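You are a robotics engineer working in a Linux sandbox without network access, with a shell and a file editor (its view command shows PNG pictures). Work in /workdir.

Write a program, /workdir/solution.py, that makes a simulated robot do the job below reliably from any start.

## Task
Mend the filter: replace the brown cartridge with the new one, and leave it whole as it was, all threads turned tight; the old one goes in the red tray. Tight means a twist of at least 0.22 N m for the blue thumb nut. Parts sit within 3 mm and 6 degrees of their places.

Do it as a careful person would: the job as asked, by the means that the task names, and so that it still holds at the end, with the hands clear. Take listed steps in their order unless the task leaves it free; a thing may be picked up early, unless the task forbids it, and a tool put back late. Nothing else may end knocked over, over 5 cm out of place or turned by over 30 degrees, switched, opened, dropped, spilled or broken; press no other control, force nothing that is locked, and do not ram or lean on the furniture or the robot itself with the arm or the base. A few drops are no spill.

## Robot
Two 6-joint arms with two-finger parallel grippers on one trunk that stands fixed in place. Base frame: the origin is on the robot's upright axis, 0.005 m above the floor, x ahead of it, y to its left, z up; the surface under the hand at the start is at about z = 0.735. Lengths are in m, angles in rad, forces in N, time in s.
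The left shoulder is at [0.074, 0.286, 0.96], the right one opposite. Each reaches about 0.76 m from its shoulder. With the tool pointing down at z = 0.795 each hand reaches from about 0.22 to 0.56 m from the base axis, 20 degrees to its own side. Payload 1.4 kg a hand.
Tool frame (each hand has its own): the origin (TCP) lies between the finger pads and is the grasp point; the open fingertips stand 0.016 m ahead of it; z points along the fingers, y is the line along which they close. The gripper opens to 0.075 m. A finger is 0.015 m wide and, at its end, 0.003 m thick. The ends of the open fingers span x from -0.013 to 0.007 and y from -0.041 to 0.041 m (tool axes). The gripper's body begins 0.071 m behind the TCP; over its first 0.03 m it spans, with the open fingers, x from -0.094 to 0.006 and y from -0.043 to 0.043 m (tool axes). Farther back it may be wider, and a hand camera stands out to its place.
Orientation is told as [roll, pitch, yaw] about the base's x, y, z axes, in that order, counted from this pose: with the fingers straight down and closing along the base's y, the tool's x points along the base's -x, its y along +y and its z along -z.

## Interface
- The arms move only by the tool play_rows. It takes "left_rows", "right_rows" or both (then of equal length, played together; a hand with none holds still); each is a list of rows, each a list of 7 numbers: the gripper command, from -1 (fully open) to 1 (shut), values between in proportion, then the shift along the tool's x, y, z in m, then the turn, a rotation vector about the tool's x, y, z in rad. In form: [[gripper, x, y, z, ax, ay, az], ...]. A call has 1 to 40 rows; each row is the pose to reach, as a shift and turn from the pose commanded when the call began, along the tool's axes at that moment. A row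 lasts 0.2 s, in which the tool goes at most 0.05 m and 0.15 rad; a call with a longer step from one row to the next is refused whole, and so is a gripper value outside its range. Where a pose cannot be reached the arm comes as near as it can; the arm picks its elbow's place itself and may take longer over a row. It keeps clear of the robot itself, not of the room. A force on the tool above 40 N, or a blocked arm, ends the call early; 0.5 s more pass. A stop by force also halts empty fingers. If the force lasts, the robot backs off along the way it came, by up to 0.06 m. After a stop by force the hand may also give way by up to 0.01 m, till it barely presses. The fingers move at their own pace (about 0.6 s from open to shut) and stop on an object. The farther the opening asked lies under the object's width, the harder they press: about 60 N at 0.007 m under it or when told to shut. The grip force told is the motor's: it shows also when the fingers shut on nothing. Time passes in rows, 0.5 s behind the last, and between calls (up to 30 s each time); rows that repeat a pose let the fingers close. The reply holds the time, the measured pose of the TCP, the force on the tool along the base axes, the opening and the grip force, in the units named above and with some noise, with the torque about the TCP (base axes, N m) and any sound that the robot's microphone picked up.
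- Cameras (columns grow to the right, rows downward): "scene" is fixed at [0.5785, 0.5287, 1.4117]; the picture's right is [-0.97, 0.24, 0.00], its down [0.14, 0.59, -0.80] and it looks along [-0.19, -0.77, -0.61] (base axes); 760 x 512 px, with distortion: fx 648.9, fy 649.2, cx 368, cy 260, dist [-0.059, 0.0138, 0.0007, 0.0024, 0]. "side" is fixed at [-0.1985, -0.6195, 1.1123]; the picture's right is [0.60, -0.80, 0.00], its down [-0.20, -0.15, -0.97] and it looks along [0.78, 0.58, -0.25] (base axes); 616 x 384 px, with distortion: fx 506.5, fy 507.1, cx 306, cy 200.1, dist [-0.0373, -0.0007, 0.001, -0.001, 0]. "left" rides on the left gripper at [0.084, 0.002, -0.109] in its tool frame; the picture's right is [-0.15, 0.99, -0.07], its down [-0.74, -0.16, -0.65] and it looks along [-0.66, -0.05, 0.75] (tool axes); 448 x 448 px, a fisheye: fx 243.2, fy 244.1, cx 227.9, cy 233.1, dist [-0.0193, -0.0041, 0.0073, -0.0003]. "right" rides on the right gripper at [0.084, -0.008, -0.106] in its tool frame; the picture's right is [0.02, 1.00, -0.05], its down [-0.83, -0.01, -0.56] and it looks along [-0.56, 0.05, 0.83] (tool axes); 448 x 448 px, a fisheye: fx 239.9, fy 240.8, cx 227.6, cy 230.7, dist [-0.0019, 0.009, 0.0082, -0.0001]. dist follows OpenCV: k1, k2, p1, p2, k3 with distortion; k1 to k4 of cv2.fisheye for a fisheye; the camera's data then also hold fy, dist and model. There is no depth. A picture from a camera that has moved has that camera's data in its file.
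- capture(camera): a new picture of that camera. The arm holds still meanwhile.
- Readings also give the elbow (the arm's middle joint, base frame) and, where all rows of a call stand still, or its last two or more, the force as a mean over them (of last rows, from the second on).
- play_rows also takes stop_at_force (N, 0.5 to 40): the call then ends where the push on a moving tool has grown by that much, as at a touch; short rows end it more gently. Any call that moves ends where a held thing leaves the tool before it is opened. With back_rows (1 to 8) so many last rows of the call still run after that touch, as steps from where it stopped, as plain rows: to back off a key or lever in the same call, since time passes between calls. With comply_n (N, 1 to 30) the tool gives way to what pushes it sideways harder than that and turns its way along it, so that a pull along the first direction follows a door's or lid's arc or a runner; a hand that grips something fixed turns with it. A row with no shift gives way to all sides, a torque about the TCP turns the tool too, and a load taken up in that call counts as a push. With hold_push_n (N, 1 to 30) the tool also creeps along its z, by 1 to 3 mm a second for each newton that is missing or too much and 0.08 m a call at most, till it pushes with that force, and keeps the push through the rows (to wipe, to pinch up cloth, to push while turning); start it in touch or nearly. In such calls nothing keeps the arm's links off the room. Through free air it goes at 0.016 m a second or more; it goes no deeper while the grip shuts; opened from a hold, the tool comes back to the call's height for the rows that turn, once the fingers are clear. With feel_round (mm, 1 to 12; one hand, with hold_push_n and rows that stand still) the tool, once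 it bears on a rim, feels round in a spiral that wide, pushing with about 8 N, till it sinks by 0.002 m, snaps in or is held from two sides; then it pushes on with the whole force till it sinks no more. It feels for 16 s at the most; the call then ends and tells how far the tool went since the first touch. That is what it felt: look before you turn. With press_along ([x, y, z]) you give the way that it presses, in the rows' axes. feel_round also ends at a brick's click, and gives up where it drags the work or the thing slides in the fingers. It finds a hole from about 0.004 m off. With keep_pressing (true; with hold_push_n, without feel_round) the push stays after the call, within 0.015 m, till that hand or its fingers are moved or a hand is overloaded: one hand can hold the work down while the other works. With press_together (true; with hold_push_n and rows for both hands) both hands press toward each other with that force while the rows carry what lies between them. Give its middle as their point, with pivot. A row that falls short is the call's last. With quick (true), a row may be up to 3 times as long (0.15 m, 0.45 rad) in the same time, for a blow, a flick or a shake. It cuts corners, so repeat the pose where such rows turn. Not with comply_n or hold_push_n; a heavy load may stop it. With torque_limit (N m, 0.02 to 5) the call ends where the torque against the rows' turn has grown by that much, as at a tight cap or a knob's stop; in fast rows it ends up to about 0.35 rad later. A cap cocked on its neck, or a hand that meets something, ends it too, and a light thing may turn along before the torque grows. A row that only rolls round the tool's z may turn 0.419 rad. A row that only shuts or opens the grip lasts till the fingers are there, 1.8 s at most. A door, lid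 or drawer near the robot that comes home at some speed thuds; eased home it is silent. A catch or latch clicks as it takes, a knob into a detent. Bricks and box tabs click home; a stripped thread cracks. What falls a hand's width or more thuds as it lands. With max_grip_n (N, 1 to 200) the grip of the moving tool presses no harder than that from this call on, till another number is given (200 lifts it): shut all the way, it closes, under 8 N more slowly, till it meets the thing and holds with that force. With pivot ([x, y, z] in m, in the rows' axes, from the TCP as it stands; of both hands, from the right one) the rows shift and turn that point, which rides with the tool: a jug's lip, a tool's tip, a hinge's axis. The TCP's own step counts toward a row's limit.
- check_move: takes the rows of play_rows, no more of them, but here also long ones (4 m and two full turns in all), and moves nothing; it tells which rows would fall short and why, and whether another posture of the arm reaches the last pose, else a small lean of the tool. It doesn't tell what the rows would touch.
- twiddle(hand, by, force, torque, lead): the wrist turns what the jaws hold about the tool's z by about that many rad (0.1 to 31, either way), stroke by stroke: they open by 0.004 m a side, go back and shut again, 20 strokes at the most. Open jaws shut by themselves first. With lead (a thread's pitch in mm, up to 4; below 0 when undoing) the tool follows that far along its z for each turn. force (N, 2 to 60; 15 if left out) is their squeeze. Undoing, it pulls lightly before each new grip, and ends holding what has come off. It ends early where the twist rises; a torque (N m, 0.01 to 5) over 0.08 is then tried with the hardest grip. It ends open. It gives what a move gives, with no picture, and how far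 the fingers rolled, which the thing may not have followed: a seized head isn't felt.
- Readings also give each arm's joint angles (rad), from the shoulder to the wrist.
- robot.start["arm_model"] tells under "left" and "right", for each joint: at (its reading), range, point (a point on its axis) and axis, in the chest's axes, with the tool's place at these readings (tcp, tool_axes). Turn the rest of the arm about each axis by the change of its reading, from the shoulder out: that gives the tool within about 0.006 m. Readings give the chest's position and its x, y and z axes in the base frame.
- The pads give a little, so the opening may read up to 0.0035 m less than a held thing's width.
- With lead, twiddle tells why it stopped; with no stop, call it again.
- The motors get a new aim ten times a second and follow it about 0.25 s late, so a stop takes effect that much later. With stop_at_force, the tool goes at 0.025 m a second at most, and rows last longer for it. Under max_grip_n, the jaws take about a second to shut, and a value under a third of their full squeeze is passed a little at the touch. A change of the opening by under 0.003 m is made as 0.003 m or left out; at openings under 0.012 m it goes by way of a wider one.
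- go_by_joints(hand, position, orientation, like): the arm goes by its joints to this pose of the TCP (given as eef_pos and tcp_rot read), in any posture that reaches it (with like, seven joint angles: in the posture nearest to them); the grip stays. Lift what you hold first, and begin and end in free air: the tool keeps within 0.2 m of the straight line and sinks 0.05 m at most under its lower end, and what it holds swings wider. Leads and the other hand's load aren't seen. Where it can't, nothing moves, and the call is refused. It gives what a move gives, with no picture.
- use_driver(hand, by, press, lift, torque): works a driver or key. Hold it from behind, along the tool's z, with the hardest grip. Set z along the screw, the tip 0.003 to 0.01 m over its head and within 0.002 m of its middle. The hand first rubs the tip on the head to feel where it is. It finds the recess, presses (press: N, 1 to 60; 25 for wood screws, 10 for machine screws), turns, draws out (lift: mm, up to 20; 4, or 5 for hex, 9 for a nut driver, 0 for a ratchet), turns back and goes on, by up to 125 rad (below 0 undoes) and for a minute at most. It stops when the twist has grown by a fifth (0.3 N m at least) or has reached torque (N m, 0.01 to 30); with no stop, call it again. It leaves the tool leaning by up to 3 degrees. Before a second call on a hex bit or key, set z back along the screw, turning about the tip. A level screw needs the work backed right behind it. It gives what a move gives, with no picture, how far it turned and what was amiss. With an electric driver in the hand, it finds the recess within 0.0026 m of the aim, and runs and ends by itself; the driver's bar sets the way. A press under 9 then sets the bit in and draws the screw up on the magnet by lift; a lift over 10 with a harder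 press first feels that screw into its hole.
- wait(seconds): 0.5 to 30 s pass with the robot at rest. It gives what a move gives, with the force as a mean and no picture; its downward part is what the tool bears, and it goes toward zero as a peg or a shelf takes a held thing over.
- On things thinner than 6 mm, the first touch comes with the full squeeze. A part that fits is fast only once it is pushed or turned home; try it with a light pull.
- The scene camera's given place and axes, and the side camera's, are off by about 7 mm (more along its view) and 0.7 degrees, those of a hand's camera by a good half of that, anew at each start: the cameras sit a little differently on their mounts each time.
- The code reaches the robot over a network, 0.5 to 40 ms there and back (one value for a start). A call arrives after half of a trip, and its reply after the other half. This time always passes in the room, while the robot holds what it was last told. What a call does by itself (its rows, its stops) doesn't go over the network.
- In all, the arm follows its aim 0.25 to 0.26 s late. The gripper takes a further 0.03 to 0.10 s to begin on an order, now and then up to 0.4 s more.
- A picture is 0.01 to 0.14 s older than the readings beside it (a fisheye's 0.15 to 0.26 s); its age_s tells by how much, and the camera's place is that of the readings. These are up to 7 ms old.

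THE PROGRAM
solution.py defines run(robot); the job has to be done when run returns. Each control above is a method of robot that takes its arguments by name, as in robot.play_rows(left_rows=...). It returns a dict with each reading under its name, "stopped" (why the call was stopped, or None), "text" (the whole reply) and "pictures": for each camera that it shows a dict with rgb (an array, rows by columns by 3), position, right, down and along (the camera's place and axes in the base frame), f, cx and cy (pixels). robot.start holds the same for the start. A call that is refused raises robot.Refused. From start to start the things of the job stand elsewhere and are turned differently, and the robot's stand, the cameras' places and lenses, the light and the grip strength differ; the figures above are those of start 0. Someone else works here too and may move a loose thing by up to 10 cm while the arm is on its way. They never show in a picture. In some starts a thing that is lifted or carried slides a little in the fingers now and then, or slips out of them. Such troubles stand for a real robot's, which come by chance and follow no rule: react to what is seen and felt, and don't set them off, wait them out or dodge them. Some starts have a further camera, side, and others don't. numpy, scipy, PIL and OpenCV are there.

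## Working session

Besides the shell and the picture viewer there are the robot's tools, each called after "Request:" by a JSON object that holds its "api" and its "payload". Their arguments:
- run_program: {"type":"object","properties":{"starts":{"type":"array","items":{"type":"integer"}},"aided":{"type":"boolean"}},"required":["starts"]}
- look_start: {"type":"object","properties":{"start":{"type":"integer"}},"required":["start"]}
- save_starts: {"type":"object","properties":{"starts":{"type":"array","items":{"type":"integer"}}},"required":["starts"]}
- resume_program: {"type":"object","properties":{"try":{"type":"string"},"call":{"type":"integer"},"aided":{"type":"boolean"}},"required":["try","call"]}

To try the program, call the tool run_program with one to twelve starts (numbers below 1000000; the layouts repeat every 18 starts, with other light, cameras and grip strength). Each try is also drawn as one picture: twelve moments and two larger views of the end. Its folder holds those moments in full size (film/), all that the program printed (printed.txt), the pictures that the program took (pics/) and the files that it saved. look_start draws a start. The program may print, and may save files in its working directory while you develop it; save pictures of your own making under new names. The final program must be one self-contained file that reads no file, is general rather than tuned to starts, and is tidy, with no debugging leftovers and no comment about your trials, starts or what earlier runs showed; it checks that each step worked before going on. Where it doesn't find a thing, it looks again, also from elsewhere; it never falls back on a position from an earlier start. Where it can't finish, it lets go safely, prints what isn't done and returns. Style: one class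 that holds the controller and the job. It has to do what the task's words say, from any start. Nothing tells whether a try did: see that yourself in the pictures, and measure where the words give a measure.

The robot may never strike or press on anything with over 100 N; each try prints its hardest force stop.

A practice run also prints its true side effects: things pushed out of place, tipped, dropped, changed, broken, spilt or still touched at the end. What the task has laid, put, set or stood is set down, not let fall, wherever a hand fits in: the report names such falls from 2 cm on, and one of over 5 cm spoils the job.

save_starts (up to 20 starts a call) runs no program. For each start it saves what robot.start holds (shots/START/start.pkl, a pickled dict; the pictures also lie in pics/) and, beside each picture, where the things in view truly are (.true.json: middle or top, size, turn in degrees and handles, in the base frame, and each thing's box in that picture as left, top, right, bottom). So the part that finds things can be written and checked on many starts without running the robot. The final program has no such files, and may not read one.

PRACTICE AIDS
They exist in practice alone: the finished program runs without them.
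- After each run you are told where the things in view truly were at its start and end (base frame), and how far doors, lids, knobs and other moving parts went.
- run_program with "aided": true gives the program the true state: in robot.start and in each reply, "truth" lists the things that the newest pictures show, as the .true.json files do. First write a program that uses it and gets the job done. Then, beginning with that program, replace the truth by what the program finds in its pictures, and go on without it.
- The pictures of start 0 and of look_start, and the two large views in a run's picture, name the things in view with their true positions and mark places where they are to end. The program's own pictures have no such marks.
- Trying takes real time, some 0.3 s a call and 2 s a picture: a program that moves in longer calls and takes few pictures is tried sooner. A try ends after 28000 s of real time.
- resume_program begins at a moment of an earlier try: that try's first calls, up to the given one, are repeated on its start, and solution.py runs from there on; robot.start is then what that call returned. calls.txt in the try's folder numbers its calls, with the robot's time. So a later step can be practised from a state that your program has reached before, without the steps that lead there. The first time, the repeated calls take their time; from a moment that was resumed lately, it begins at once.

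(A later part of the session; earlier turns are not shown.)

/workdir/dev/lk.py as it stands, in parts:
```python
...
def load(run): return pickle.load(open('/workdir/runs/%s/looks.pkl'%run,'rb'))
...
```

```bash
cd /workdir && wc -l src/*.py && cat src/b_job.py
```

```text
  505 src/a_core.py
  950 src/b_job.py
 1455 total


class FilterJob:
    """Controller and job. Poses are those of the working arm, with its joint offsets put right."""

    def __init__(self, robot):
        self.robot = robot
        self.arms = {side: SimpleNamespace(side=side, bias=np.zeros(6), slack=np.zeros(6), jaws=-1.0,
                                           camera=None, camera_quality=0.0) for side in SHOULDER}
        self.arm = self.arms["left"]
        self.stack = {name: height for name, height in SEAT.items() if name != "new cartridge"}
        self.places = {}
        self.fallen = {}
        self.held = None
        self.spout = 0.0
        self.table = None
        self.read(robot.start)

    # Moving

    def read(self, reply):
        for side, arm in self.arms.items():
            axes = Rotation.from_euler("xyz", reply[side + "_tcp_rot"]).as_matrix() @ attitude(0, 0)
            arm.angles = joints_for(side, np.array(reply[side + "_eef_pos"]), axes)
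            arm.position, arm.axes, _ = pose_for(side, arm.angles + arm.bias)
            arm.width = reply[side + "_gripper_width"]
            arm.twist = reply[side + "_moment"][2]

    def play(self, poses, touching=False, trim=None, **options):
        """Plays one row per pose (None holds still) and tells whether the call was stopped.

        Each joint is led by its friction's play, or by trim where that is given. What then remains of
        the miss is taken as sag and made up for in the next move, unless the hand is touching something.
        """
        arm = self.arm
        angles, lead, aim = arm.angles, np.clip(arm.slack, -PLAY, PLAY), arm.angles + arm.slack
        origin, frame, _ = pose_for(arm.side, aim)
        rows = []
        for pose in poses:
            if pose is not None:
                goal = joints_for(arm.side, *pose) - arm.bias
                angles, lead = goal, np.clip(lead + 3 * (goal - angles), -PLAY, PLAY)
                aim = angles + (lead if trim is None else trim)
            position, axes, _ = pose_for(arm.side, aim)
            rows.append(np.r_[arm.jaws, (position - origin) @ frame, rotvec(frame.T @ axes)].tolist())
        reply = self.robot.play_rows(**{arm.side + "_rows": rows}, **options)
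        self.read(reply)
        arm.slack = np.zeros(6) if reply["stopped"] else aim - arm.angles
        if not touching:
            arm.slack = np.clip(arm.slack, -PLAY, PLAY)
        if self.held and arm.width < 0.4 * self.held.width:
            name, foot, self.held = self.held.name, self.held_foot(), None
            if name not in self.stack:
                self.places[name] = np.r_[foot[:2], self.places["filter"][2]]
            raise RuntimeError(f"the {name} slipped out of the fingers")
        return bool(reply["stopped"])

    def margin(self, position, axes):
        """How far the joints stay from their limits in this pose."""
        angles = joints_for(self.arm.side, position, axes) - np.outer([0, 1], self.arm.bias)
        return min((angles - JOINT_LOW).min(), (JOINT_HIGH - angles).min())

    def within_reach(self, position, axes):
        """These axes, leaned away from the shoulder as far as the position needs."""
        hinge = np.cross(heading(self.facing(position)), UP)
        choices = [spin(lean * hinge) @ axes for lean in np.arange(0, 0.9, 0.02)]
        return next((choice for choice in choices if self.margin(position, choice) > 0.04), axes)

    def facing(self, position):
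        return bearing(position - SHOULDER[self.arm.side])

    def move(self, position, axes=None, pace=0.035, leaning=False, touching=False):
        """Goes straight to a pose; leaning lets the tool tilt where the way is out of reach."""
        arm = self.arm
        start, frame = arm.position, arm.axes
        axes = frame if axes is None else axes
        swing = np.diff([wrap(bearing(tool[:, 1]) - np.pi / 2 - self.facing(at)) + self.facing(at)
                         for at, tool in ((start, frame), (position, axes))])[0]
        rest = rotvec(spin(-swing * UP) @ axes @ frame.T)
        shares = np.linspace(0, 1, 2 + int(max(norm(position - start) / 0.04, abs(swing) / 0.3)))[1:]
        poses = [(start, frame)]
        for share in shares:
            at, tool = start + share * (position - start), spin(share * swing * UP) @ spin(share * rest) @ frame
            before, turned = poses[-1]
            turn = rotvec((self.within_reach(at, tool) if leaning else tool) @ turned.T)
            count = int(max(norm(at - before) / pace, norm(turn) / 0.11)) + 1
            parts = np.r_[1:count, count - np.array([0.5, 0.15, 0.0] if share == 1 else [0.0])] / count
            poses += [(before + part * (at - before), spin(part * turn) @ turned) for part in parts]
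        for first in range(1, len(poses), 39):
            if self.play(poses[first:first + 39] + [None], touching):
                self.play([None] * 5, touching=True)
                raise RuntimeError("the arm met something on its way")

    def travel(self, position, axes):
        """Goes to a pose over the top of everything on the table."""
        hang = GRIPS[self.held.name].height + 0.015 if self.held else 0.02
        level = self.places["filter"][2] + FILTER_TOP + hang + 0.015
        here = self.arm.position
        if here[2] < level - 0.01:
            self.move(np.r_[here[:2], level], leaning=True)
        self.move(np.r_[position[:2], max(level, position[2])], axes, pace=0.041, leaning=True)
        if position[2] < level:
            self.move(position, axes, leaning=True)

    def set_jaws(self, width, squeeze=40):
        self.arm.jaws = float(np.clip(1 - 2 * width / OPEN, -1, 1))
        self.play([None] * 2, touching=True, max_grip_n=squeeze)

    def settle(self, goal, tolerance, tries=4):
        """Moves to the pose that goal measures, until a new measurement agrees."""
        for _ in range(tries):
            position, axes = goal()
            miss = (position - self.arm.position) * [1, 1, 0.7]
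            if norm(miss) < tolerance and norm(rotvec(axes @ self.arm.axes.T)) < 0.015 + 6 * tolerance:
                break
            self.move(position, axes, pace=0.015, touching=self.is_threaded())
        return position, axes

    def lower(self, position, axes, depth, firmness=1.0):
        """Sinks from a pose in small steps, by depth at most; tells whether something came to bear the hand.

        The two joints with the least friction steer the held part back onto its line after each step.
        """
        arm, offset = self.arm, self.held.position / 2 if self.held else np.zeros(3)
        down = joints_for(arm.side, position - 0.005 * UP, axes) - joints_for(arm.side, position, axes)
        trim = np.clip(np.clip(arm.slack, -PLAY, PLAY) + 3 * down, -PLAY, PLAY)
        heights, push = [arm.position[2]] * 2, firmness * self.give()
        for sunk in np.arange(0.002, depth + push + 0.006, 0.002):
            self.play([(position - sunk * UP, axes)], touching=True, trim=trim)
            heights.append(arm.position[2])
            if heights[-1] - position[2] + sunk > push and heights[-3] - heights[-1] < 0.0016:
                return True
            miss = position + axes @ offset - arm.position - arm.axes @ offset
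            slopes = pose_for(arm.side, arm.angles + arm.bias)[2][:2, [0, 3]]
            trim[[0, 3]] = np.clip(trim[[0, 3]] + 0.7 * np.linalg.solve(slopes, miss[:2]), -0.012, 0.012)
        return False

    def give(self):
        """How far the aim must lie under the hand for a push of a few newtons."""
        return 0.012 * norm((self.arm.position - SHOULDER[self.arm.side])[:2])

    def rub(self, position, axes, radius):
        """Circles round a pose under a light push, so that the held part can find its way onto what it rests on."""
        middle = np.r_[position[:2], self.arm.position[2] - self.give() - 0.001]
        radii = radius * np.r_[np.linspace(0, 1, 20), np.linspace(1, 0, 8)]
        self.play([(middle + out * heading(row), axes) for row, out in enumerate(radii)] + [None], touching=True)

    def stand_by(self):
        """Takes the hand up and out to its own side."""
        arm = self.arm
        outward = 0.9 * np.sign(SHOULDER[arm.side][1])
        self.move(np.r_[arm.position[:2], max(arm.position[2], 1.0)], leaning=True)
        self.move(SHOULDER[arm.side] + 0.3 * heading(outward) + 0.07 * UP, attitude(outward, 0.3), 0.041, leaning=True)

    # Seeing

    def look(self):
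        """A picture from the working hand. With open jaws it also tells how the camera sits on the gripper."""
        arm = self.arm
        view = make_view(self.robot.capture(camera=arm.side)["pictures"][arm.side])
        if arm.camera_quality < 0.96 and arm.width > 0.07:
            position, axes, _ = pose_for(arm.side, arm.angles)
            fit = align(view, arm.width, position, axes, spread(0.005, 0.004), (14, 10, 6, 4, 2, 2))
            if fit.quality >= arm.camera_quality:
                arm.camera, arm.camera_quality = ((view.eye - fit.position) @ fit.axes, fit.axes.T @ view.axes), fit.quality
        view.eye, view.axes = arm.position + arm.axes @ arm.camera[0], arm.axes @ arm.camera[1]
        hide_gripper(view, arm.position, arm.axes, arm.width)
        return view

    def look_from(self, target, height, yaw=0.0, lean=0.3):
        """A picture of target from a pose this high above it, with it clear of the fingers and of what they hold."""
        yaw += self.facing(target)
        position = target + spin(yaw * UP) @ [-height * np.tan(lean + 0.1), 0.11 * bool(self.held), height]
        way = (position - SHOULDER[self.arm.side]) * [1, 1, 0]
        self.travel(position + unit(way) * (np.clip(norm(way), 0.27, 0.55) - norm(way)), attitude(yaw, lean))
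        return self.look()

    def shape_of(self, name):
        return stack_shape(self.stack) if name == "filter" else SHAPES[name]

    def refine(self, view, name, position, axes, doubt, reaches=(5, 3, 2, 2)):
        """Fits the filter or a part that is near this pose. The flask's double edges are told apart by the table's height."""
        def usable(points, materials):
            return (materials == WHITE) | ((points[:, 2] > position[2] + 0.045) & (materials != BLUE))

        shape = self.shape_of(name)
        if name == "flask" and is_upright(axes):
            ray, table = (position - view.eye) / (position - view.eye)[2], self.places["filter"][2]
            fits = [align(view, shape, position + (table + rise - position[2]) * ray, axes, doubt, (2, 2, 2))
                    for rise in np.linspace(-0.004, 0.006, 6)]
            return max(fits, key=lambda fit: fit.quality - 5000 * max(table + 0.0015 - fit.position[2], 0) ** 2)
        fits = [align(view, shape, position, axes @ spin(turn * UP), doubt, reaches, usable if name == "filter" else None)
                for turn in np.radians([0, 15, 30, 45] if name == "nut" else [0])]
        return max(fits, key=lambda fit: fit.quality)

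    def spot(self, view, name, middle, radius, tilt=0.007, axes=None):
        """The fit of something that rests on the table within radius of middle, or None."""
        axes = self.fallen.get(name, np.eye(3)) if axes is None else axes
        fallen = not is_upright(axes)
        doubt = spread([0.01, 0.01, 0.003 + tilt / 4], [tilt, tilt, 0.3 if name == "nut" or fallen else 0.001])
        if fallen and name == "flask":
            doubt[2, 2] = 0.0002**2
            for white in self.places.keys() & {"filter", "new cartridge"}:
                hide_shape(view, self.shape_of(white), self.places[white], np.eye(3))
        for position, score in search(view, self.shape_of(name), middle, radius, axes)[:3]:
            if score < 0.25:
                break
            fit = self.refine(view, name, position, axes, doubt, (8, 5, 3, 2, 2) if name == "filter" else (4, 3, 2, 2))
            fit.score, fit.merit = score, score + fit.quality
            if fallen or name == "flask":
                if fit.merit > (1.15 if fallen else 0.88 if radius < 0.03 else 1.0):
                    return fit
            elif fit.quality > (0.55 if name == "filter" or radius < 0.03 else 0.7):
                return fit
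        return None

    def locate(self, name, view=None):
        """Where the filter or a part on the table stands now; if it has gone, it is sought from above."""
        view, known = view or self.look(), self.places[name]
        fit = self.spot(view, name, known, 0.02)
        if fit is None or name == "flask" and fit.merit < 1.2:
            farther = self.spot(view, name, known, 0.13)
            fit = farther if fit is None or farther and farther.merit > fit.merit else fit
        for yaw in (0.0, 0.6, -0.6):
            fit = fit or self.spot(self.look_from(known, 0.3, yaw), name, known, 0.16)
        if fit is None:
            raise RuntimeError(f"the {name} is not to be seen")
        self.places[name] = fit.position
        return fit

    def sight(self, name):
        """The pose of a part on the filter, and how far it rises above its place; infinitely, if a short one is not there."""
        view = self.look()
        base = self.locate("filter", view)
        foot = base.position + self.stack.get(name, SEAT[name]) * base.axes[:, 2]
        seat = SimpleNamespace(position=foot, axes=base.axes, rise=0.0 if is_tall(name) else np.inf)
        doubt = spread([0.0006, 0.0006, 0.004], [0.007, 0.007, 0.3 if name == "nut" else 0.001])
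        for rise in {"flask": [], "nut": [0.003], "plate": [0.0, 0.006, 0.012, 0.018]}.get(name, [0.0]):
            fit = self.refine(view, name, foot + rise * UP, np.eye(3), doubt)
            fit.rise = (fit.position - foot)[2]
            if fit.quality > 0.5 or name == "nut":
                return fit
        return seat

    def watch(self, view):
        """Measures how far the held part has slid or swung in the fingers since they closed."""
        arm, held = self.arm, self.held
        if held.name in self.fallen:
            return
        shape, hinge = SHAPES[held.name], arm.axes[:, 1]
        pads = arm.position + arm.axes @ GRIPS[held.name].point
        hang, axes = arm.position + arm.axes @ held.first[0] - pads, arm.axes @ held.first[1]
        lever = np.block([[np.eye(3), np.cross(np.eye(3), hang).T], [np.zeros((3, 3)), np.eye(3)]])
        play = 0.0004 if held.name == "flask" else 0.001
        doubt = lever @ spread([0.0004, play, 0.002], [0.02, 0.006, 0.03], spin(bearing(hinge) * UP)) @ lever.T
        guesses = list(product([0.0], (0.0, 0.003, 0.006, 0.009), (0.0, 0.06, -0.06)))
        if held.name != "flask":
            guesses += product((0.005, -0.005, 0.0, 0.01, -0.01), (0.0, 0.004), (0.0, 0.2, -0.2))
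        best, merit = None, 0.5
        for across, down, swing in guesses:
            if merit > 0.85:
                break
            turn, slide = spin(swing * hinge), across * np.cross(hinge, axes[:, 2]) - down * axes[:, 2]
            fit = align(view, shape, pads + turn @ (hang + slide), turn @ axes, doubt,
< truncated lines 268-652 >
..."
        arm = self.arm
        hub = arm.position + arm.axes @ GRIPS["nut"].point
        if self.held:
            hub = self.held_foot()
        shares = np.linspace(0, 1, int(abs(angle) / pace) + 2)[1:]
        poses = [(hub + spin(share * angle * UP) @ (arm.position - hub) + (share * rise - press) * UP,
                  spin(share * angle * UP) @ arm.axes) for share in shares]
        return self.play(poses + [None], touching=bool(self.held), quick=pace > 0.12, **options)

    def grip_nut(self, yaw, lean):
        """Grips the nut on the rod, with the hand near this yaw."""
        for attempt in range(4):
            foot = self.places["filter"] + THREAD_TOP * UP
            if attempt == 0 and norm(self.arm.position - foot) < 0.04:
                self.twist(yaw - self.tool_yaw(), pace=0.36)
                heights = (0.0,)
            else:
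                self.arm.jaws = 1 - 2 * (GRIPS["nut"].width + 0.018) / OPEN
                self.travel(*self.grip_pose("nut", foot + 0.04 * UP, yaw, lean))
                heights = (0.022, 0.008, 0.0)
            if self.close_on("nut", yaw, lean, heights):
                return
        raise RuntimeError("the nut could not be gripped")

    def nut_is_free(self):
        """Tries the held nut with a light pull."""
        position, axes = self.arm.position, self.arm.axes
        pull = 0.004 + 0.013 * norm((position - SHOULDER[self.arm.side])[:2])
        self.play([(position + share * pull * UP, axes) for share in (0.3, 0.7, 1.0)], touching=True)
        return self.arm.position[2] - position[2] > 0.004

    def unscrew(self):
        lean, low, high = self.stroke_range()
        start = low + np.pi / 6
        for stroke in range(50):
            self.grip_nut(start, lean)
            angle = high - self.tool_yaw()
            self.twist(angle, PITCH * angle / (2 * np.pi), press=0.0 if stroke else 1.5 * self.give())
            if self.nut_is_free():
                return
            start = low + (self.tool_yaw() - low) % (np.pi / 3)
            self.let_go()
        raise RuntimeError("the nut does not come off")

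    def screw_on(self):
        lean, low, high = self.stroke_range()
        for _ in range(4):
            self.thread_on(high, THREAD_TOP)
            self.twist(low - self.tool_yaw(), pace=0.2, press=0.003, torque_limit=0.15)
            if not self.nut_is_free():
                break
        else:
            raise RuntimeError("the nut does not take the thread")
        self.stack["nut"] = SEAT["nut"]
        self.run_down(lean, low, high)

    def run_down(self, lean, low, high):
        """Turns the nut down stroke by stroke until it is tight."""
        drags, firmness = [0.05], 2.5
        for _ in range(50):
            start = high - (high - self.tool_yaw()) % (np.pi / 3)
            self.let_go()
            self.grip_nut(start, lean)
            angle = low - self.tool_yaw()
            if not self.twist(angle, PITCH * angle / (2 * np.pi), pace=0.2, press=self.give(), torque_limit=0.1):
                drags.append(self.arm.twist)
            elif self.tighten(low, np.median(drags), firmness) > TIGHT:
                self.let_go()
                return
            else:
                firmness = min(firmness + 0.5, 4.5)
        raise RuntimeError("the nut does not get tight")

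    def tighten(self, low, drag, firmness):
        """Turns the nut on in small steps, pressing the base to the table, and tells the twist that was reached.

        It ends when the twist is firm or has stopped growing, or when the base begins to slide.
        """
        twists, hubs = [], []
        while len(twists) < 40:
            self.twist(-0.05 - 0.1 * max(twists + [0.0]), pace=0.11, press=firmness * self.give())
            twists.append(self.arm.twist - drag)
            hubs = hubs[-3:] + [self.held_foot()[:2]]
            level = min(sum(twists[-8:-4]), sum(twists[-4:])) / 4 > TIGHT
            if sum(twists[-3:]) / 3 > FIRM or level or norm(hubs[-1] - hubs[0]) > 0.003 or self.tool_yaw() < low:
                break
        return np.convolve(twists, np.ones(3) / 3).max()

    # Mishaps

    def feel_on_rod(self, name):
        """Feels beside the rod for the top of a part; if it is there, it is noted in the stack at that height."""
        arm, length = self.arm, length_of(name)
        highest = CATCH.get(name, THREAD_TOP if name == "nut" else SEAT[name])
        _, yaw, lean = self.best_grip(name, self.seat_of(name))
        axes = attitude(yaw, lean)
        tips = axes[:, 2] * 0.016 - 0.006 * abs(np.sin(lean)) * UP
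        arm.jaws = 1 - 1.3 * GRIPS[name].width / OPEN
        self.travel(self.places["filter"] + (FILTER_TOP + 0.02) * UP - tips, axes)
        for height in (FILTER_TOP + 0.01, highest + length + 0.012):
            pose = self.settle(lambda: (self.locate("filter").position + height * UP - tips, axes), 0.002, tries=3)
        if self.lower(*pose, highest - SEAT[name] + 0.016, firmness=2.0):
            foot = (arm.position + tips - self.places["filter"])[2] - length
            if foot > SEAT[name] - 0.005:
                self.stack[name] = foot if foot > SEAT[name] + 0.006 else SEAT[name]
                self.places.pop(name, None)
        self.move(arm.position + 0.02 * UP, pace=0.01, touching=True)

    def spot_any(self, views, name, middle, radius):
        """The fits, one a view, for the way of resting that suits a part best; None if there is none."""
        choices = []
        for axes, foot in resting_poses(name):
            fits = [self.spot(view, name, middle + foot, radius, axes=axes) for view in views]
            if all(fits):
                on_base = norm((middle_of(name, fits[0]) - self.places["filter"])[:2]) < 0.065
                if on_base == (middle[2] > self.places["filter"][2] + 0.013):
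                    afloat = sum(abs(fit.position - middle - foot)[2] for fit in fits)
                    choices.append((sum(fit.merit for fit in fits) - 5 * afloat * (name == "plate"), fits))
        return max(choices, key=lambda choice: choice[0])[1] if choices else None

    def seek(self, name):
        """Looks for a part that has fallen or been knocked over, and notes where and how it rests."""
        base, length = self.places["filter"], length_of(name)
        fell = np.r_[self.places[name][:2], base[2]]
        for yaw, radius in ((0.0, 0.16), (0.6, 0.24), (-0.6, 0.32), (0.0, 0.4)):
            view = self.look_from(fell, 0.28, yaw)
            for middle, extent in ((fell, radius), (base + BASE[-1][6] * UP, 0.06)):
                fits = self.spot_any([view], name, middle, extent)
                if fits:
                    middle = np.r_[middle_of(name, fits[0])[:2], middle[2]]
                    views = [self.look_from(middle, 0.22, turn) for turn in (yaw - 0.4, yaw + 0.4)]
                    fits = self.spot_any(views, name, middle, 0.025)
                if not fits:
                    continue
                best = max(fits, key=lambda fit: fit.merit)
                foot, axes = best.position, best.axes
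                sense = (middle - fell) @ axes[:, 2]
                if name == "flask":
                    sense = sum(flask_tint(seen, fit.position + length * fit.axes[:, 2], fit.axes)
                                - flask_tint(seen, fit.position, fit.axes) for seen, fit in zip(views, fits))
                if is_lying(axes) and name != "nut" and sense < 0:
                    foot, axes = foot + length * axes[:, 2], spin(np.pi * UP) @ axes
                self.places[name] = foot
                self.fallen = {} if is_upright(axes) else {name: axes}
                return
        raise RuntimeError(f"the {name} is lost")

    def turn_over(self, name):
        """Turns a fallen part upright, or as far that way as the wrist goes; where it cannot, it lays it somewhere better."""
        arm, grip = self.arm, GRIPS[name]
        part = SimpleNamespace(position=self.places[name], axes=self.fallen[name])
        foot, yaws = as_if_upright(name, part), grip_yaws(name, part.axes)
        if yaws is None:
            raise RuntimeError(f"the {name} lies upside down")
        choices = []
        for yaw, leans in zip(yaws, 3 * QUARTER_TURNS[is_tall(name)]):
            first, last = np.array(leans) * min(1.0, np.arccos(part.axes[2, 2]) / np.ptp(leans))
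            cost, turned = self.best_yaw(name, foot, first, np.array([yaw]))
            choices.append((cost, turned, first, first, last))
            for lean, askew in product((0.0, 0.2, 0.4, 0.6), (0.0, 0.25, -0.25, 0.5, -0.5)):
                cost, turned = self.best_yaw(name, foot, lean, np.array([yaw + askew]))
                choices.append((cost + 2 + lean + 6 * abs(askew), turned, lean, first, last))
        _, yaw, lean, first, last = min(choices)
        arm.jaws = max(-1.0, 1 - 2 * (grip.width + 0.022) / OPEN)
        self.travel(*self.grip_pose(name, foot + 0.07 * UP, yaw, lean))
        if not is_lying(part.axes):
            from_aside = self.spot_any([self.look()], name, part.position - length_of(name) * UP, 0.02)
            if from_aside and is_upright(from_aside[0].axes):
                self.places[name], self.fallen = from_aside[0].position, {}
                return
        if not self.close_on(name, yaw, lean, (0.045, 0.025, 0.012, 0.0)):
            return
        held, turns = self.held, lean == first
        stands = turns and is_lying(part.axes)
        middle, held.axes = middle_of(name, held), attitude(0.0, last if turns else lean).T
        held.position = middle - (length_of(name) if stands else grip.width) / 2 * held.axes[:, 2]
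        self.lift()
        offset = (grip.point - held.position) @ held.axes - grip.height * UP
        spot, yaw = self.free_spot(name, last if stands else [self.held_lean(), first], self.places["filter"], offset)
        self.travel(*self.carry_pose(spot + 0.04 * UP, yaw))
        self.stand(spot, yaw)
        if not stands:
            self.places[name] += np.sign(first) * length_of(name) / 2 * heading(yaw)

    def recover(self, name):
        """Frees the hand after a mishap, and brings a part that has got away back to where it can be taken."""
        if self.held and name not in self.stack:
            self.lift()
            self.stand(*self.free_spot(name, self.held_lean(), self.places["filter"]))
            if not self.fallen:
                return
        else:
            self.held = None
            self.set_jaws(GRIPS[name].width + 0.018)
            self.move(self.arm.position + 0.02 * UP, pace=0.01, leaning=True)
        if name not in self.stack and self.at_rod(self.places[name]):
            self.feel_on_rod(name)
        if name in self.stack:
            return
        for _ in range(6):
            self.seek(name)
            if self.fallen:
                self.turn_over(name)
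            if not self.fallen:
                return
        raise RuntimeError(f"the {name} could not be stood upright")

    def restore_core(self):
        """Takes the flask off again; if it has dragged the plate from its place, fits the cartridge and the plate anew."""
        core = {name: SEAT[name] for name in ("new cartridge", "plate")}
        self.stack = {name: height for name, height in self.stack.items() if name not in core}
        if self.stack:
            self.shift("flask", self.park)
        self.look_from(self.seat_of("plate"), 0.1)
        rise = self.sight("plate").rise
        if rise < 0.003:
            self.stack = core
            return
        if np.isfinite(rise):
            self.stack["plate"] = SEAT["plate"] + rise
            self.shift("plate", self.park)
        else:
            self.places.setdefault("plate", (self.places["filter"] + self.places["flask"]) / 2)
            self.recover("plate")
        self.places.setdefault("new cartridge", self.places["filter"])
        self.recover("new cartridge")
        for name, height in core.items():
            if self.stack.get(name) != height:
                self.fit(name)

    def withdraw(self):
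        """Sets down whatever is still held, and takes the hand clear."""
        with suppress(RuntimeError, self.robot.Refused):
            if self.held and self.held.name not in self.stack:
                self.lift()
                self.park()
            elif self.held:
                self.let_go()
            self.stand_by()

    # The job

    def shift(self, name, put, goal=None):
        """Takes a part and puts it down; after a mishap it begins anew."""
        for attempt in range(ATTEMPTS):
            try:
                if attempt:
                    self.recover(name)
                if attempt and name == "flask" and put == self.mount:
                    self.restore_core()
                if not self.held:
                    self.take(name, goal)
                put()
                return
            except (RuntimeError, self.robot.Refused) as trouble:
                if attempt == ATTEMPTS - 1:
                    raise
                print(f"Trying again, because {trouble}.")

    def fit(self, name):
        self.shift(name, self.mount, self.places["filter"] + SEAT[name] * UP)

    def throw_out(self):
        name = "old cartridge"
        foot = self.seat_of(name)
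        direct = self.best_grip(name, foot, self.places["tray"])[0] < self.best_grip(name, foot)[0] + 1.2
        self.shift(name, self.discard, self.places["tray"] if direct else None)
        if norm((self.places[name] - self.places["tray"])[:2]) > IN_TRAY:
            first, places = self.arm, dict(self.places)
            self.stand_by()
            self.arm = next(arm for arm in self.arms.values() if arm is not first)
            self.calibrate(name)
            offset = self.places[name] - places[name]
            self.places = {other: place + offset for other, place in places.items()}
            self.shift(name, self.discard, self.places["tray"])
            self.stand_by()
            self.arm, self.places = first, {other: place - offset for other, place in self.places.items()}

    def steps(self):
        yield "find the things", self.survey
        for name in ("nut", "washer", "flask", "plate"):
            yield f"take off the {name}", lambda name=name: self.shift(name, self.park)
        yield "put the old cartridge in the tray", self.throw_out
        for name in ("new cartridge", "plate", "flask", "washer", "nut"):
            yield f"fit the {name}", lambda name=name: self.fit(name)

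    def run(self):
        steps = list(self.steps())
        try:
            while steps:
                steps[0][1]()
                del steps[0]
            print("The filter is mended and the old cartridge is in the tray.")
        except (RuntimeError, self.robot.Refused) as trouble:
            print(f"Stopped, because {trouble}. Not done: " + "; ".join(label for label, _ in steps) + ".")
        finally:
            self.withdraw()


def run(robot):
    FilterJob(robot).run()
```

Request:
{"api": "resume_program", "payload": {"try": "029_start205", "call": 824, "aided": true}}

```text
start 205: the program ran to its end; ended at 1310 s after 554 calls; force stops 0; side effects: none; picture: runs/035_start205/film.png
truly, at the start (base frame, m): white filter base middle [0.522, 0.332, 0.808], turned -115.0 degrees; new cartridge middle [0.349, 0.531, 0.773], turned 56.0 degrees; orange pressure plate middle [0.515, 0.347, 0.849], turned -115.0 degrees; clear flask middle [0.515, 0.347, 0.81], turned -115.0 degrees; black sealing washer middle [0.515, 0.347, 0.869], turned -115.0 degrees; blue thumb nut middle [0.515, 0.347, 0.887], turned -115.0 degrees; brown cartridge middle [0.515, 0.347, 0.799], turned -115.0 degrees; scrap top [0.506, -0.071, 0.734], turned -76.0 degrees; red tray middle [0.506, -0.071, 0.744], turned -76.0 degrees; binder clip middle [0.163, 0.195, 0.739], turned -15.0 degrees
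truly, at the end (base frame, m): white filter base middle [0.511, 0.317, 0.808], turned -131.0 degrees; new cartridge middle [0.509, 0.333, 0.799], turned -43.0 degrees; orange pressure plate middle [0.509, 0.334, 0.849], turned -131.0 degrees; clear flask middle [0.509, 0.334, 0.81], turned -117.0 degrees; black sealing washer middle [0.509, 0.334, 0.869], turned -131.0 degrees; blue thumb nut middle [0.508, 0.334, 0.887], turned 7.0 degrees; brown cartridge middle [0.514, -0.077, 0.777], turned -131.0 degrees; scrap top [0.506, -0.071, 0.734], turned -76.0 degrees
```

```bash
cd /workdir && ls runs/035_start205 && python3 -c "
import pickle,numpy as np
np.set_printoptions(precision=3,suppress=True,linewidth=200)
o=pickle.load(open('runs/035_start205/exp.pkl','rb'))
last=None
for r in o:
    if (r[0],r[1])!=last: print('---',r[0],r[1]); last=(r[0],r[1])
    print('nut %5.0f base %3.0f yaw %5.2f'%(r[2],r[3],r[4]),'F',np.array(r[5]),'Mz %.2f'%r[6][2],'lag',r[7]*1000//1)
"
```

```text
calls.txt
dbg.txt
exp.pkl
film
film.png
looks.pkl
pics
plays.pkl
printed.txt
solution.py
states.pkl
--- 1.35 2.5
nut    48 base   0 yaw  1.07 F [3.  1.4 7.1] Mz 0.00 lag [ -5.  25.  23. -31.   1. -10.]
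nut    46 base   0 yaw  1.03 F [2.8 0.2 6.9] Mz 0.05 lag [ -4.  19.  37. -43.  -4. -13.]
nut    43 base   0 yaw  0.98 F [2.  0.8 8.2] Mz 0.00 lag [ -5.  23.  30. -38.  -1. -13.]
nut    41 base   0 yaw  0.94 F [ 1.1 -0.3  4.2] Mz 0.06 lag [ -4.  27.  23. -31.  -3. -10.]
nut    38 base   0 yaw  0.89 F [2.9 1.4 8. ] Mz 0.06 lag [ -4.  30.  17. -26.  -3. -15.]
nut    36 base   0 yaw  0.85 F [2.5 0.6 6.8] Mz 0.06 lag [ -4.  23.  30. -39.  -6. -19.]
nut    33 base   0 yaw  0.81 F [2.6 0.9 7.9] Mz 0.04 lag [ -3.  25.  28. -37.  -8. -18.]
nut    31 base   0 yaw  0.77 F [2.5 0.9 6.1] Mz 0.08 lag [ -3.  24.  29. -39.  -7. -20.]
nut    29 base   0 yaw  0.73 F [3.6 0.2 8.5] Mz 0.13 lag [ -3.  26.  25. -36.  -9. -25.]
nut    27 base   0 yaw  0.69 F [-3.  -1.6  5.2] Mz 0.16 lag [ -3.  29.  20. -30.  -8. -26.]
nut    24 base   0 yaw  0.64 F [1.6 0.9 7.1] Mz 0.12 lag [ -3.  21.  35. -44.  -8. -23.]
nut    22 base   0 yaw  0.60 F [0.3 0.2 4.7] Mz 0.18 lag [ -2.  28.  22. -34. -13. -32.]
nut    20 base   0 yaw  0.57 F [ 4.2 -0.5  7.3] Mz 0.18 lag [ -4.  31.  18. -29. -10. -35.]
nut    18 base   0 yaw  0.53 F [ 1.1 -0.5  6.5] Mz 0.22 lag [ -3.  23.  30. -40. -12. -36.]
nut    15 base   0 yaw  0.48 F [2.4 0.2 7.1] Mz 0.17 lag [ -2.  28.  23. -34. -13. -30.]
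nut    12 base   0 yaw  0.44 F [ 3.2 -0.5  8.9] Mz 0.19 lag [ -2.  23.  31. -42. -11. -30.]
nut    10 base   0 yaw  0.40 F [2.7 0.6 7.5] Mz 0.24 lag [ -4.  28.  22. -33. -10. -34.]
nut     8 base   0 yaw  0.36 F [1.7 0.3 7. ] Mz 0.34 lag [ -3.  27.  23. -35. -14. -43.]
nut     6 base   0 yaw  0.32 F [1.5 0.  6.6] Mz 0.35 lag [ -4.  28.  22. -33. -12. -46.]
nut     3 base   0 yaw  0.27 F [-1.  -1.   5.7] Mz 0.24 lag [ -3.  29.  21. -32. -12. -40.]
nut     1 base   0 yaw  0.23 F [ 3.1 -0.6  7.7] Mz 0.37 lag [ -3.  29.  21. -32. -15. -47.]
nut    -2 base   0 yaw  0.19 F [ 1.3 -1.   7.2] Mz 0.35 lag [ -1.  28.  22. -33. -17. -49.]
--- 0.3 2.5
nut    47 base   0 yaw -0.01 F [2.7 0.3 7.1] Mz 0.05 lag [ -4.  10.  31. -35.  -3.  -6.]
nut    44 base   0 yaw -0.05 F [2.7 0.6 9.9] Mz 0.07 lag [ -4.  27.  22. -29.  -5. -12.]
nut    41 base   0 yaw -0.11 F [1.4 1.1 8.4] Mz 0.07 lag [ -4.  19.  36. -41.  -4.  -8.]
nut    38 base   0 yaw -0.16 F [2.9 0.8 9.1] Mz 0.06 lag [ -4.  27.  23. -29.  -5. -11.]
nut    35 base   0 yaw -0.20 F [-0.2  1.3  8.3] Mz 0.08 lag [ -4.  27.  22. -30.  -3. -11.]
nut    33 base   0 yaw -0.25 F [1.4 1.5 8.3] Mz 0.08 lag [ -5.  24.  29. -35.  -2. -16.]
nut    30 base   0 yaw -0.29 F [1.9 0.  9.3] Mz 0.06 lag [ -5.  21.  33. -39.  -4. -16.]
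nut    28 base   0 yaw -0.34 F [0.2 0.4 8.1] Mz 0.08 lag [ -5.  26.  25. -32.  -2. -14.]
nut    26 base   0 yaw -0.38 F [1.9 1.1 9.2] Mz 0.14 lag [ -4.  25.  27. -34.  -5. -20.]
nut    23 base   0 yaw -0.43 F [0.1 0.5 8.3] Mz 0.11 lag [ -5.  27.  23. -31.  -3. -19.]
nut    21 base   0 yaw -0.47 F [1.6 1.3 9. ] Mz 0.18 lag [ -4.  28.  22. -30.  -6. -25.]
nut    18 base   0 yaw -0.51 F [1.5 0.6 8.3] Mz 0.15 lag [ -4.  26.  26. -33.  -7. -27.]
nut    16 base   0 yaw -0.55 F [0.3 0.6 7.7] Mz 0.20 lag [ -5.  23.  31. -37.  -6. -33.]
nut    14 base   0 yaw -0.59 F [1.2 0.1 8.1] Mz 0.23 lag [ -4.  27.  24. -30.  -8. -37.]
nut    12 base   0 yaw -0.63 F [1.9 1.  8. ] Mz 0.23 lag [ -4.  25.  27. -33.  -8. -36.]
nut    10 base   0 yaw -0.66 F [2.  0.9 8.8] Mz 0.30 lag [ -3.  23.  30. -35.  -9. -40.]
nut     8 base   0 yaw -0.70 F [1.6 0.7 8.9] Mz 0.32 lag [ -2.  21.  35. -39. -10. -44.]
nut     6 base   0 yaw -0.74 F [1.8 0.5 8.4] Mz 0.32 lag [  0.  22.  32. -36. -12. -49.]
nut     4 base   0 yaw -0.77 F [-0.4  0.4  8.3] Mz 0.37 lag [  1.  23.  30. -34. -11. -56.]
nut     2 base   0 yaw -0.80 F [-0.3 -0.5  8.7] Mz 0.41 lag [  2.  21.  34. -37. -11. -55.]
nut     0 base   0 yaw -0.84 F [-0.5  0.1  7.5] Mz 0.46 lag [  1.  25.  28. -31. -11. -59.]
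--- -0.6 2.5
nut    48 base   0 yaw -1.05 F [4.7 2.2 7.2] Mz 0.05 lag [  0.  23.  22. -27.  -3.  -6.]
nut    45 base   0 yaw -1.10 F [ 1.9 -0.8  7.6] Mz 0.01 lag [ -2.  27.  21. -28.  -5.  -9.]
nut    42 base   0 yaw -1.15 F [ 4.8 -0.4  7.8] Mz 0.04 lag [ -2.  30.  19. -27.  -7.  -8.]
nut    39 base   0 yaw -1.20 F [ 3.6 -0.1  8.2] Mz 0.02 lag [ -2.  27.  23. -30.  -7.  -9.]
nut    36 base   0 yaw -1.25 F [4.3 0.1 6.3] Mz 0.09 lag [ -2.  25.  27. -35.  -6.  -8.]
nut    33 base   0 yaw -1.30 F [ 3.3 -0.3  6.9] Mz 0.06 lag [  0.  27.  24. -32.  -9.  -9.]
nut    30 base   0 yaw -1.35 F [ 3.2 -1.   7.3] Mz 0.07 lag [  1.  28.  21. -29.  -8. -12.]
nut    27 base   0 yaw -1.40 F [ 3.2 -0.6  6.7] Mz 0.10 lag [  2.  29.  20. -28.  -7. -12.]
nut    24 base   0 yaw -1.45 F [ 7.  -0.8  8.5] Mz 0.15 lag [  3.  29.  22. -30.  -7. -16.]
nut    21 base   0 yaw -1.50 F [ 3.6 -0.1  8. ] Mz 0.19 lag [  4.  25.  25. -33. -10. -20.]
nut    18 base   0 yaw -1.56 F [3.3 0.1 5.7] Mz 0.17 lag [  5.  26.  27. -34. -10. -21.]
nut    15 base   0 yaw -1.60 F [ 3.3 -1.1  7.1] Mz 0.26 lag [  5.  28.  23. -31.  -9. -26.]
nut    14 base  -2 yaw -1.66 F [ 5.  -1.7  8.4] Mz 0.29 lag [  7.  28.  25. -35.  -6. -28.]
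nut    14 base  -6 yaw -1.72 F [ 4.  -3.1  8. ] Mz 0.21 lag [ 10.  30.  22. -39.  -5. -32.]
--- 1.35 4.5
nut    48 base   0 yaw  0.96 F [ 3.3  1.3 12.9] Mz 0.00 lag [ -4.  37.  43. -56.  -3.  -8.]
nut    45 base   0 yaw  0.91 F [-0.1 -0.6 11.8] Mz 0.03 lag [ -5.  43.  37. -53.  -1.  -3.]
nut    42 base   0 yaw  0.86 F [ 0.4  0.7 11.4] Mz 0.01 lag [ -3.  45.  35. -53.  -4.  -5.]
nut    39 base   0 yaw  0.81 F [-0.7  1.8 11.1] Mz 0.05 lag [ -4.  43.  38. -56.  -3. -10.]
nut    37 base   0 yaw  0.77 F [ 0.6 -0.7 12.7] Mz 0.10 lag [ -4.  43.  40. -60.  -4. -17.]
nut    35 base   0 yaw  0.73 F [-1.3 -0.7  9.1] Mz 0.23 lag [ -3.  43.  40. -61.  -9. -27.]
nut    33 base   0 yaw  0.69 F [ 1.9  0.  13.6] Mz 0.30 lag [ -4.  41.  44. -66.  -9. -40.]
nut    32 base   0 yaw  0.67 F [ 2.1  0.  12.7] Mz 0.46 lag [ -4.  43.  40. -66. -14. -59.]
nut    30 base   0 yaw  0.64 F [ 3.3 -1.  12.8] Mz 0.54 lag [ -3.  40.  46. -73. -17. -68.]
nut    28 base   0 yaw  0.60 F [ 3.  -1.2 12.6] Mz 0.62 lag [ -2.  42.  43. -73. -19. -76.]
nut    27 base  -2 yaw  0.56 F [-0.2 -2.6 10.6] Mz 0.61 lag [ -1.  42.  32. -66. -19. -69.]
nut    27 base  -4 yaw  0.51 F [ 1.4 -1.8  9.8] Mz 0.56 lag [  2.  43.  32. -68. -19. -67.]
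--- 0.3 4.5
nut    50 base   0 yaw -0.12 F [-2.  -0.5  9.7] Mz 0.04 lag [ -1.  46.  26. -39.  -3. -12.]
nut    47 base   0 yaw -0.17 F [ 0.7  0.3 12.6] Mz 0.00 lag [ -3.  43.  37. -52.  -5. -10.]
nut    45 base   0 yaw -0.21 F [ 0.2  1.  11.5] Mz 0.05 lag [ -4.  43.  38. -54.  -7. -18.]
nut    42 base   0 yaw -0.25 F [-0.4  0.4 10.3] Mz 0.04 lag [ -4.  41.  42. -58.  -5. -16.]
nut    40 base   0 yaw -0.29 F [ 1.4  1.3 11.7] Mz 0.09 lag [ -3.  45.  36. -53.  -7. -16.]
nut    38 base   0 yaw -0.34 F [ 0.5 -0.2 11.3] Mz 0.04 lag [ -5.  46.  34. -52.  -2. -13.]
nut    35 base   0 yaw -0.39 F [-0.4  0.7 12. ] Mz 0.08 lag [ -3.  43.  39. -57.  -5. -17.]
nut    33 base   0 yaw -0.43 F [-2.3 -0.6 10.8] Mz 0.04 lag [ -4.  51.  26. -45.  -2. -19.]
nut    31 base   0 yaw -0.47 F [-1.6  0.2 11.7] Mz 0.09 lag [ -2.  50.  28. -46.  -8. -26.]
nut    29 base   0 yaw -0.50 F [ 0.8 -0.1 12. ] Mz 0.09 lag [  0.  46.  37. -55.  -7. -29.]
nut    28 base   0 yaw -0.53 F [-1.5  0.  10.4] Mz 0.11 lag [  1.  45.  38. -57.  -8. -31.]
nut    26 base   0 yaw -0.56 F [-0.1  1.1 11. ] Mz 0.13 lag [  3.  46.  37. -58.  -9. -30.]
nut    24 base   0 yaw -0.59 F [-1.   0.5 12. ] Mz 0.15 lag [  2.  45.  40. -59.  -6. -33.]
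nut    22 base   0 yaw -0.62 F [-2.9 -0.1 10.9] Mz 0.13 lag [  0.  53.  24. -44.   0. -38.]
nut    21 base   0 yaw -0.65 F [-1.  -0.1 10.9] Mz 0.19 lag [  1.  52.  28. -47.  -4. -43.]
nut    19 base   0 yaw -0.68 F [-2.7  0.2 12.3] Mz 0.20 lag [ -1.  51.  30. -50.  -2. -41.]
nut    18 base   0 yaw -0.70 F [-3.4 -0.1 11.4] Mz 0.23 lag [  0.  51.  30. -49.  -2. -48.]
nut    17 base   0 yaw -0.74 F [-1.1  0.6 12.5] Mz 0.21 lag [ -1.  51.  30. -51.   1. -45.]
nut    15 base   0 yaw -0.77 F [-1.6  0.5 14. ] Mz 0.19 lag [ -1.  52.  28. -49.   1. -46.]
nut    13 base   0 yaw -0.80 F [-2.5  0.4 12.7] Mz 0.20 lag [  0.  52.  28. -48.   0. -50.]
nut    12 base   0 yaw -0.83 F [-3.4  0.5 12.5] Mz 0.13 lag [ -3.  50.  31. -52.   7. -45.]
nut    10 base   0 yaw -0.86 F [-2.6  0.9 10.4] Mz 0.30 lag [ -1.  53.  27. -47.   1. -53.]
nut     9 base   0 yaw -0.89 F [-2.5 -0.7 10.2] Mz 0.25 lag [ -3.  55.  22. -40.   5. -56.]
nut     7 base   0 yaw -0.93 F [-4.1  0.3  9.5] Mz 0.32 lag [ -4.  59.  14. -33.   9. -53.]
nut     5 base   0 yaw -0.97 F [-5.  -0.1  9.6] Mz 0.40 lag [ -5.  57.  16. -34.  15. -52.]
nut     3 base   0 yaw -1.02 F [-5.2  0.3  9. ] Mz 0.30 lag [ -5.  56.   8. -37.  14. -54.]
nut     1 base   0 yaw -1.06 F [-6.  -1.4  7. ] Mz 0.37 lag [ -6.  57.   2. -25.  17. -57.]
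nut    -2 base   0 yaw -1.11 F [-5.6 -0.7  7.1] Mz 0.36 lag [ -6.  53.  10. -34.  18. -51.]
--- -0.6 4.5
nut    48 base   0 yaw -0.12 F [ 5.7 -1.2 11.2] Mz 0.03 lag [ -5.  32.  52. -63.  -2. -15.]
nut    46 base   0 yaw -0.16 F [ 1.5 -0.1 11.9] Mz 0.02 lag [ -3.  35.  50. -64.  -6. -16.]
nut    44 base   0 yaw -0.20 F [-0.2 -0.8 11.3] Mz 0.08 lag [ -5.  39.  44. -60.  -6. -22.]
nut    42 base   0 yaw -0.24 F [ 1.5 -1.1 12.4] Mz 0.00 lag [ -2.  39.  45. -60.  -5. -22.]
nut    40 base   0 yaw -0.28 F [ 0.5  0.3 11.9] Mz 0.03 lag [ -4.  42.  41. -57.  -5. -21.]
nut    38 base   0 yaw -0.32 F [-0.9  0.1 10.6] Mz 0.09 lag [ -4.  46.  35. -54.  -4. -22.]
nut    36 base   0 yaw -0.36 F [ 0.6  0.4 11.5] Mz 0.06 lag [ -5.  43.  39. -57.  -5. -22.]
nut    34 base   0 yaw -0.39 F [ 0.   0.5 12. ] Mz 0.04 lag [ -5.  42.  42. -60.  -5. -24.]
nut    32 base   0 yaw -0.43 F [ 0.4 -0.3 11.8] Mz 0.08 lag [ -5.  43.  41. -59.  -5. -28.]
nut    30 base   0 yaw -0.46 F [-0.2  1.2 11.6] Mz 0.07 lag [ -4.  44.  39. -58.  -6. -29.]
nut    28 base   0 yaw -0.49 F [ 0.2  0.3 11.7] Mz 0.15 lag [ -5.  40.  46. -65.  -5. -31.]
nut    26 base   0 yaw -0.52 F [-1.3  1.4 11.6] Mz 0.13 lag [ -4.  44.  39. -58.  -7. -33.]
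nut    25 base   0 yaw -0.55 F [-1.4 -0.2 12.2] Mz 0.11 lag [ -2.  44.  39. -57.  -8. -38.]
nut    23 base   0 yaw -0.58 F [-0.9  0.3 12. ] Mz 0.12 lag [  2.  43.  41. -61. -12. -40.]
nut    22 base   0 yaw -0.60 F [-2.3 -0.4 12.6] Mz 0.18 lag [  1.  44.  40. -59.  -9. -43.]
nut    20 base   0 yaw -0.63 F [-2.6 -0.4 11.8] Mz 0.22 lag [ -1.  43.  43. -62.  -7. -40.]
nut    19 base   0 yaw -0.66 F [-3.1 -0.3 12.2] Mz 0.18 lag [  2.  44.  40. -59. -10. -43.]
nut    17 base   0 yaw -0.70 F [-0.8 -0.1 12.7] Mz 0.16 lag [  2.  46.  39. -59.  -7. -43.]
nut    16 base   0 yaw -0.73 F [-1.3 -0.8 13.6] Mz 0.25 lag [  2.  46.  38. -57.  -9. -48.]
nut    14 base   0 yaw -0.75 F [-0.9 -0.9 12. ] Mz 0.27 lag [  1.  50.  30. -49.  -6. -51.]
nut    13 base   0 yaw -0.78 F [-1.9  0.5 12.3] Mz 0.21 lag [  0.  48.  35. -53.  -4. -54.]
nut    11 base   0 yaw -0.81 F [-4.4 -0.3 11. ] Mz 0.20 lag [  2.  51.  29. -46.  -4. -55.]
nut    10 base   0 yaw -0.83 F [-2.  -0.3 12.1] Mz 0.27 lag [  0.  50.  33. -52.  -7. -59.]
nut     9 base   0 yaw -0.85 F [-1.8 -0.9 11.8] Mz 0.29 lag [  0.  54.  24. -41.  -4. -64.]
nut     8 base   0 yaw -0.88 F [-3.6 -0.4 10.9] Mz 0.35 lag [  0.  49.  34. -53.  -7. -58.]
nut     6 base   0 yaw -0.91 F [-5.4 -1.3  9.4] Mz 0.35 lag [  2.  54.  25. -44.  -7. -62.]
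nut     5 base   0 yaw -0.93 F [-2.7 -0.8 10.5] Mz 0.43 lag [  0.  54.  25. -42.  -6. -67.]
nut     3 base   0 yaw -0.97 F [-4.9 -1.8 10.9] Mz 0.42 lag [ -1.  57.  17. -33.   1. -70.]
nut     1 base   0 yaw -1.00 F [-6.  -1.6  9.6] Mz 0.40 lag [  0.  55.  21. -39.  -1. -65.]
nut     0 base   0 yaw -1.04 F [-5.8 -0.6  9.4] Mz 0.38 lag [  1.  56.  19. -35.   2. -71.]
--- 1.35 0.0
nut    46 base   0 yaw  0.86 F [0.3 0.9 0.3] Mz 0.04 lag [  0.   8. -12.   2.  -6.  -7.]
nut    44 base   0 yaw  0.81 F [-0.6  0.9  1.9] Mz 0.03 lag [ -4.   8.  -8.   3.  -5. -11.]
nut    41 base   0 yaw  0.77 F [-1.5  0.8  0.4] Mz 0.04 lag [ -3.   9.  -9.   4.  -6. -13.]
nut    39 base   0 yaw  0.72 F [-2.7 -1.2 -0.3] Mz 0.04 lag [ -4.   5.  -4.   0.  -4. -12.]
nut    36 base   0 yaw  0.68 F [-2.7  0.3  0.1] Mz 0.05 lag [ -4.   8.  -9.   2.  -4. -11.]
nut    33 base   0 yaw  0.63 F [-2.5 -0.5 -0.4] Mz 0.06 lag [ -3.   8.  -7.   2.  -5. -14.]
nut    31 base   0 yaw  0.58 F [-3.8 -0.8 -0.7] Mz 0.12 lag [-4.  5. -3. -1. -5. -8.]
nut    28 base   0 yaw  0.53 F [-2.9  0.5  0.7] Mz 0.12 lag [ -4.  11. -13.   5.  -4. -15.]
nut    25 base   0 yaw  0.49 F [-0.7  0.3 -0.5] Mz 0.11 lag [ -5.   8.  -7.   3.  -6. -22.]
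nut    23 base   0 yaw  0.44 F [-5.9  0.1 -0.5] Mz 0.19 lag [ -4.   1.   3.  -6.  -6. -18.]
nut    20 base   0 yaw  0.39 F [-5.   0.6  0.2] Mz 0.17 lag [ -5.   5.  -2.  -6.  -5. -22.]
nut    17 base   0 yaw  0.35 F [-3.3  0.2  0.2] Mz 0.20 lag [ -5.   5.  -3.  -6.  -6. -27.]
nut    15 base   0 yaw  0.30 F [-4.7  1.3 -0.5] Mz 0.29 lag [ -5.   7.  -6.  -3.  -7. -29.]
nut    12 base   0 yaw  0.26 F [-4.6 -0.1 -0.6] Mz 0.25 lag [ -6.   7.  -8.  -2.  -6. -33.]
nut    10 base   0 yaw  0.21 F [-4.3  0.6  0.2] Mz 0.29 lag [ -6.   7.  -7.  -1.  -6. -32.]
nut     7 base   0 yaw  0.16 F [-2.6  0.3 -0.4] Mz 0.34 lag [ -5.   7.  -6.  -1.  -8. -36.]
nut     5 base   0 yaw  0.12 F [-2.1  0.6 -0.1] Mz 0.38 lag [ -6.   6.  -4.  -2.  -6. -43.]
nut     2 base   0 yaw  0.08 F [-3.6 -1.1 -1.2] Mz 0.38 lag [ -7.   7.  -7.  -1.  -6. -46.]
nut     0 base   0 yaw  0.04 F [-3.  -1.  -0.4] Mz 0.42 lag [ -6.   7.  -6.   1.  -9. -49.]
--- 0.3 0.0
nut    53 base   0 yaw -0.08 F [ 0.8 -0.5  0.2] Mz 0.03 lag [ -3.   0.   3.  -2.  -5. -12.]
nut    50 base   0 yaw -0.13 F [-0.3  0.5  0. ] Mz 0.07 lag [-4.  1.  2.  2. -5. -9.]
nut    47 base   0 yaw -0.18 F [3.3 1.  1.9] Mz 0.05 lag [-4. -1.  5.  2. -5. -7.]
nut    44 base   0 yaw -0.22 F [ 1.7  0.  -0.1] Mz 0.05 lag [ -3.  -3.   4.   3.  -7. -16.]
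nut    42 base   0 yaw -0.27 F [ 1.5  0.1 -1. ] Mz 0.06 lag [-4. -8.  6.  1. -5. -9.]
nut    39 base   0 yaw -0.32 F [ 0.4  0.7 -1.5] Mz 0.08 lag [ -3. -10.   9.  -3.  -5. -10.]
nut    36 base   0 yaw -0.37 F [ 3.  -0.2 -0.2] Mz 0.05 lag [ -4.  -8.   5.  -3.  -5. -15.]
nut    33 base   0 yaw -0.42 F [ 1.5 -0.6 -0.1] Mz 0.07 lag [ -5.  -7.   3.  -1.  -3. -14.]
nut    31 base   0 yaw -0.46 F [ 1.2 -0.8  0.8] Mz 0.06 lag [ -4.  -3.  -5.   7.  -7. -19.]
nut    28 base   0 yaw -0.50 F [ 1.1 -0.5  0.7] Mz 0.12 lag [ -4.  -6.   2.   5.  -4. -14.]
nut    26 base   0 yaw -0.55 F [-0.1 -0.4 -2.4] Mz 0.17 lag [ -4. -11.  11.  -2.  -5. -19.]
nut    23 base   0 yaw -0.60 F [-2.1 -0.5 -3.2] Mz 0.14 lag [ -5.  -6.   2.   2.  -3. -20.]
nut    21 base   0 yaw -0.64 F [2.8 0.  2. ] Mz 0.18 lag [ -4. -11.  12.  -1.  -6. -26.]
nut    18 base   0 yaw -0.69 F [ 0.  -0.7 -2.4] Mz 0.17 lag [ -5.  -4.  -1.   7.  -5. -24.]
nut    16 base   0 yaw -0.72 F [ 1.  -0.2 -1.3] Mz 0.23 lag [ -5. -11.  11.   0.  -7. -35.]
nut    14 base   0 yaw -0.76 F [ 1.8  0.  -0.5] Mz 0.27 lag [ -4. -15.  17.  -4.  -8. -35.]
nut    11 base   0 yaw -0.81 F [-0.8 -0.7 -2.4] Mz 0.23 lag [ -5.  -6.   3.   4.  -4. -35.]
nut     9 base   0 yaw -0.84 F [-1.   0.1 -1.7] Mz 0.28 lag [ -5. -12.  13.   0.  -7. -45.]
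nut     7 base   0 yaw -0.88 F [3.7 0.7 1. ] Mz 0.33 lag [ -5.  -9.   8.   5.  -6. -43.]
nut     5 base   0 yaw -0.92 F [ 1.  -1.1  1. ] Mz 0.38 lag [ -6. -14.  15.  -2.  -6. -45.]
nut     3 base   0 yaw -0.96 F [-0.9 -1.   0.1] Mz 0.37 lag [ -6.  -7.   5.   6.  -5. -44.]
nut     1 base   0 yaw -1.00 F [3.7 0.6 0.9] Mz 0.44 lag [ -7.  -8.   6.   9.  -2. -50.]
nut    -1 base   0 yaw -1.05 F [ 0.7 -1.6  0.7] Mz 0.46 lag [ -6.  -8.   6.   7.  -3. -52.]
```

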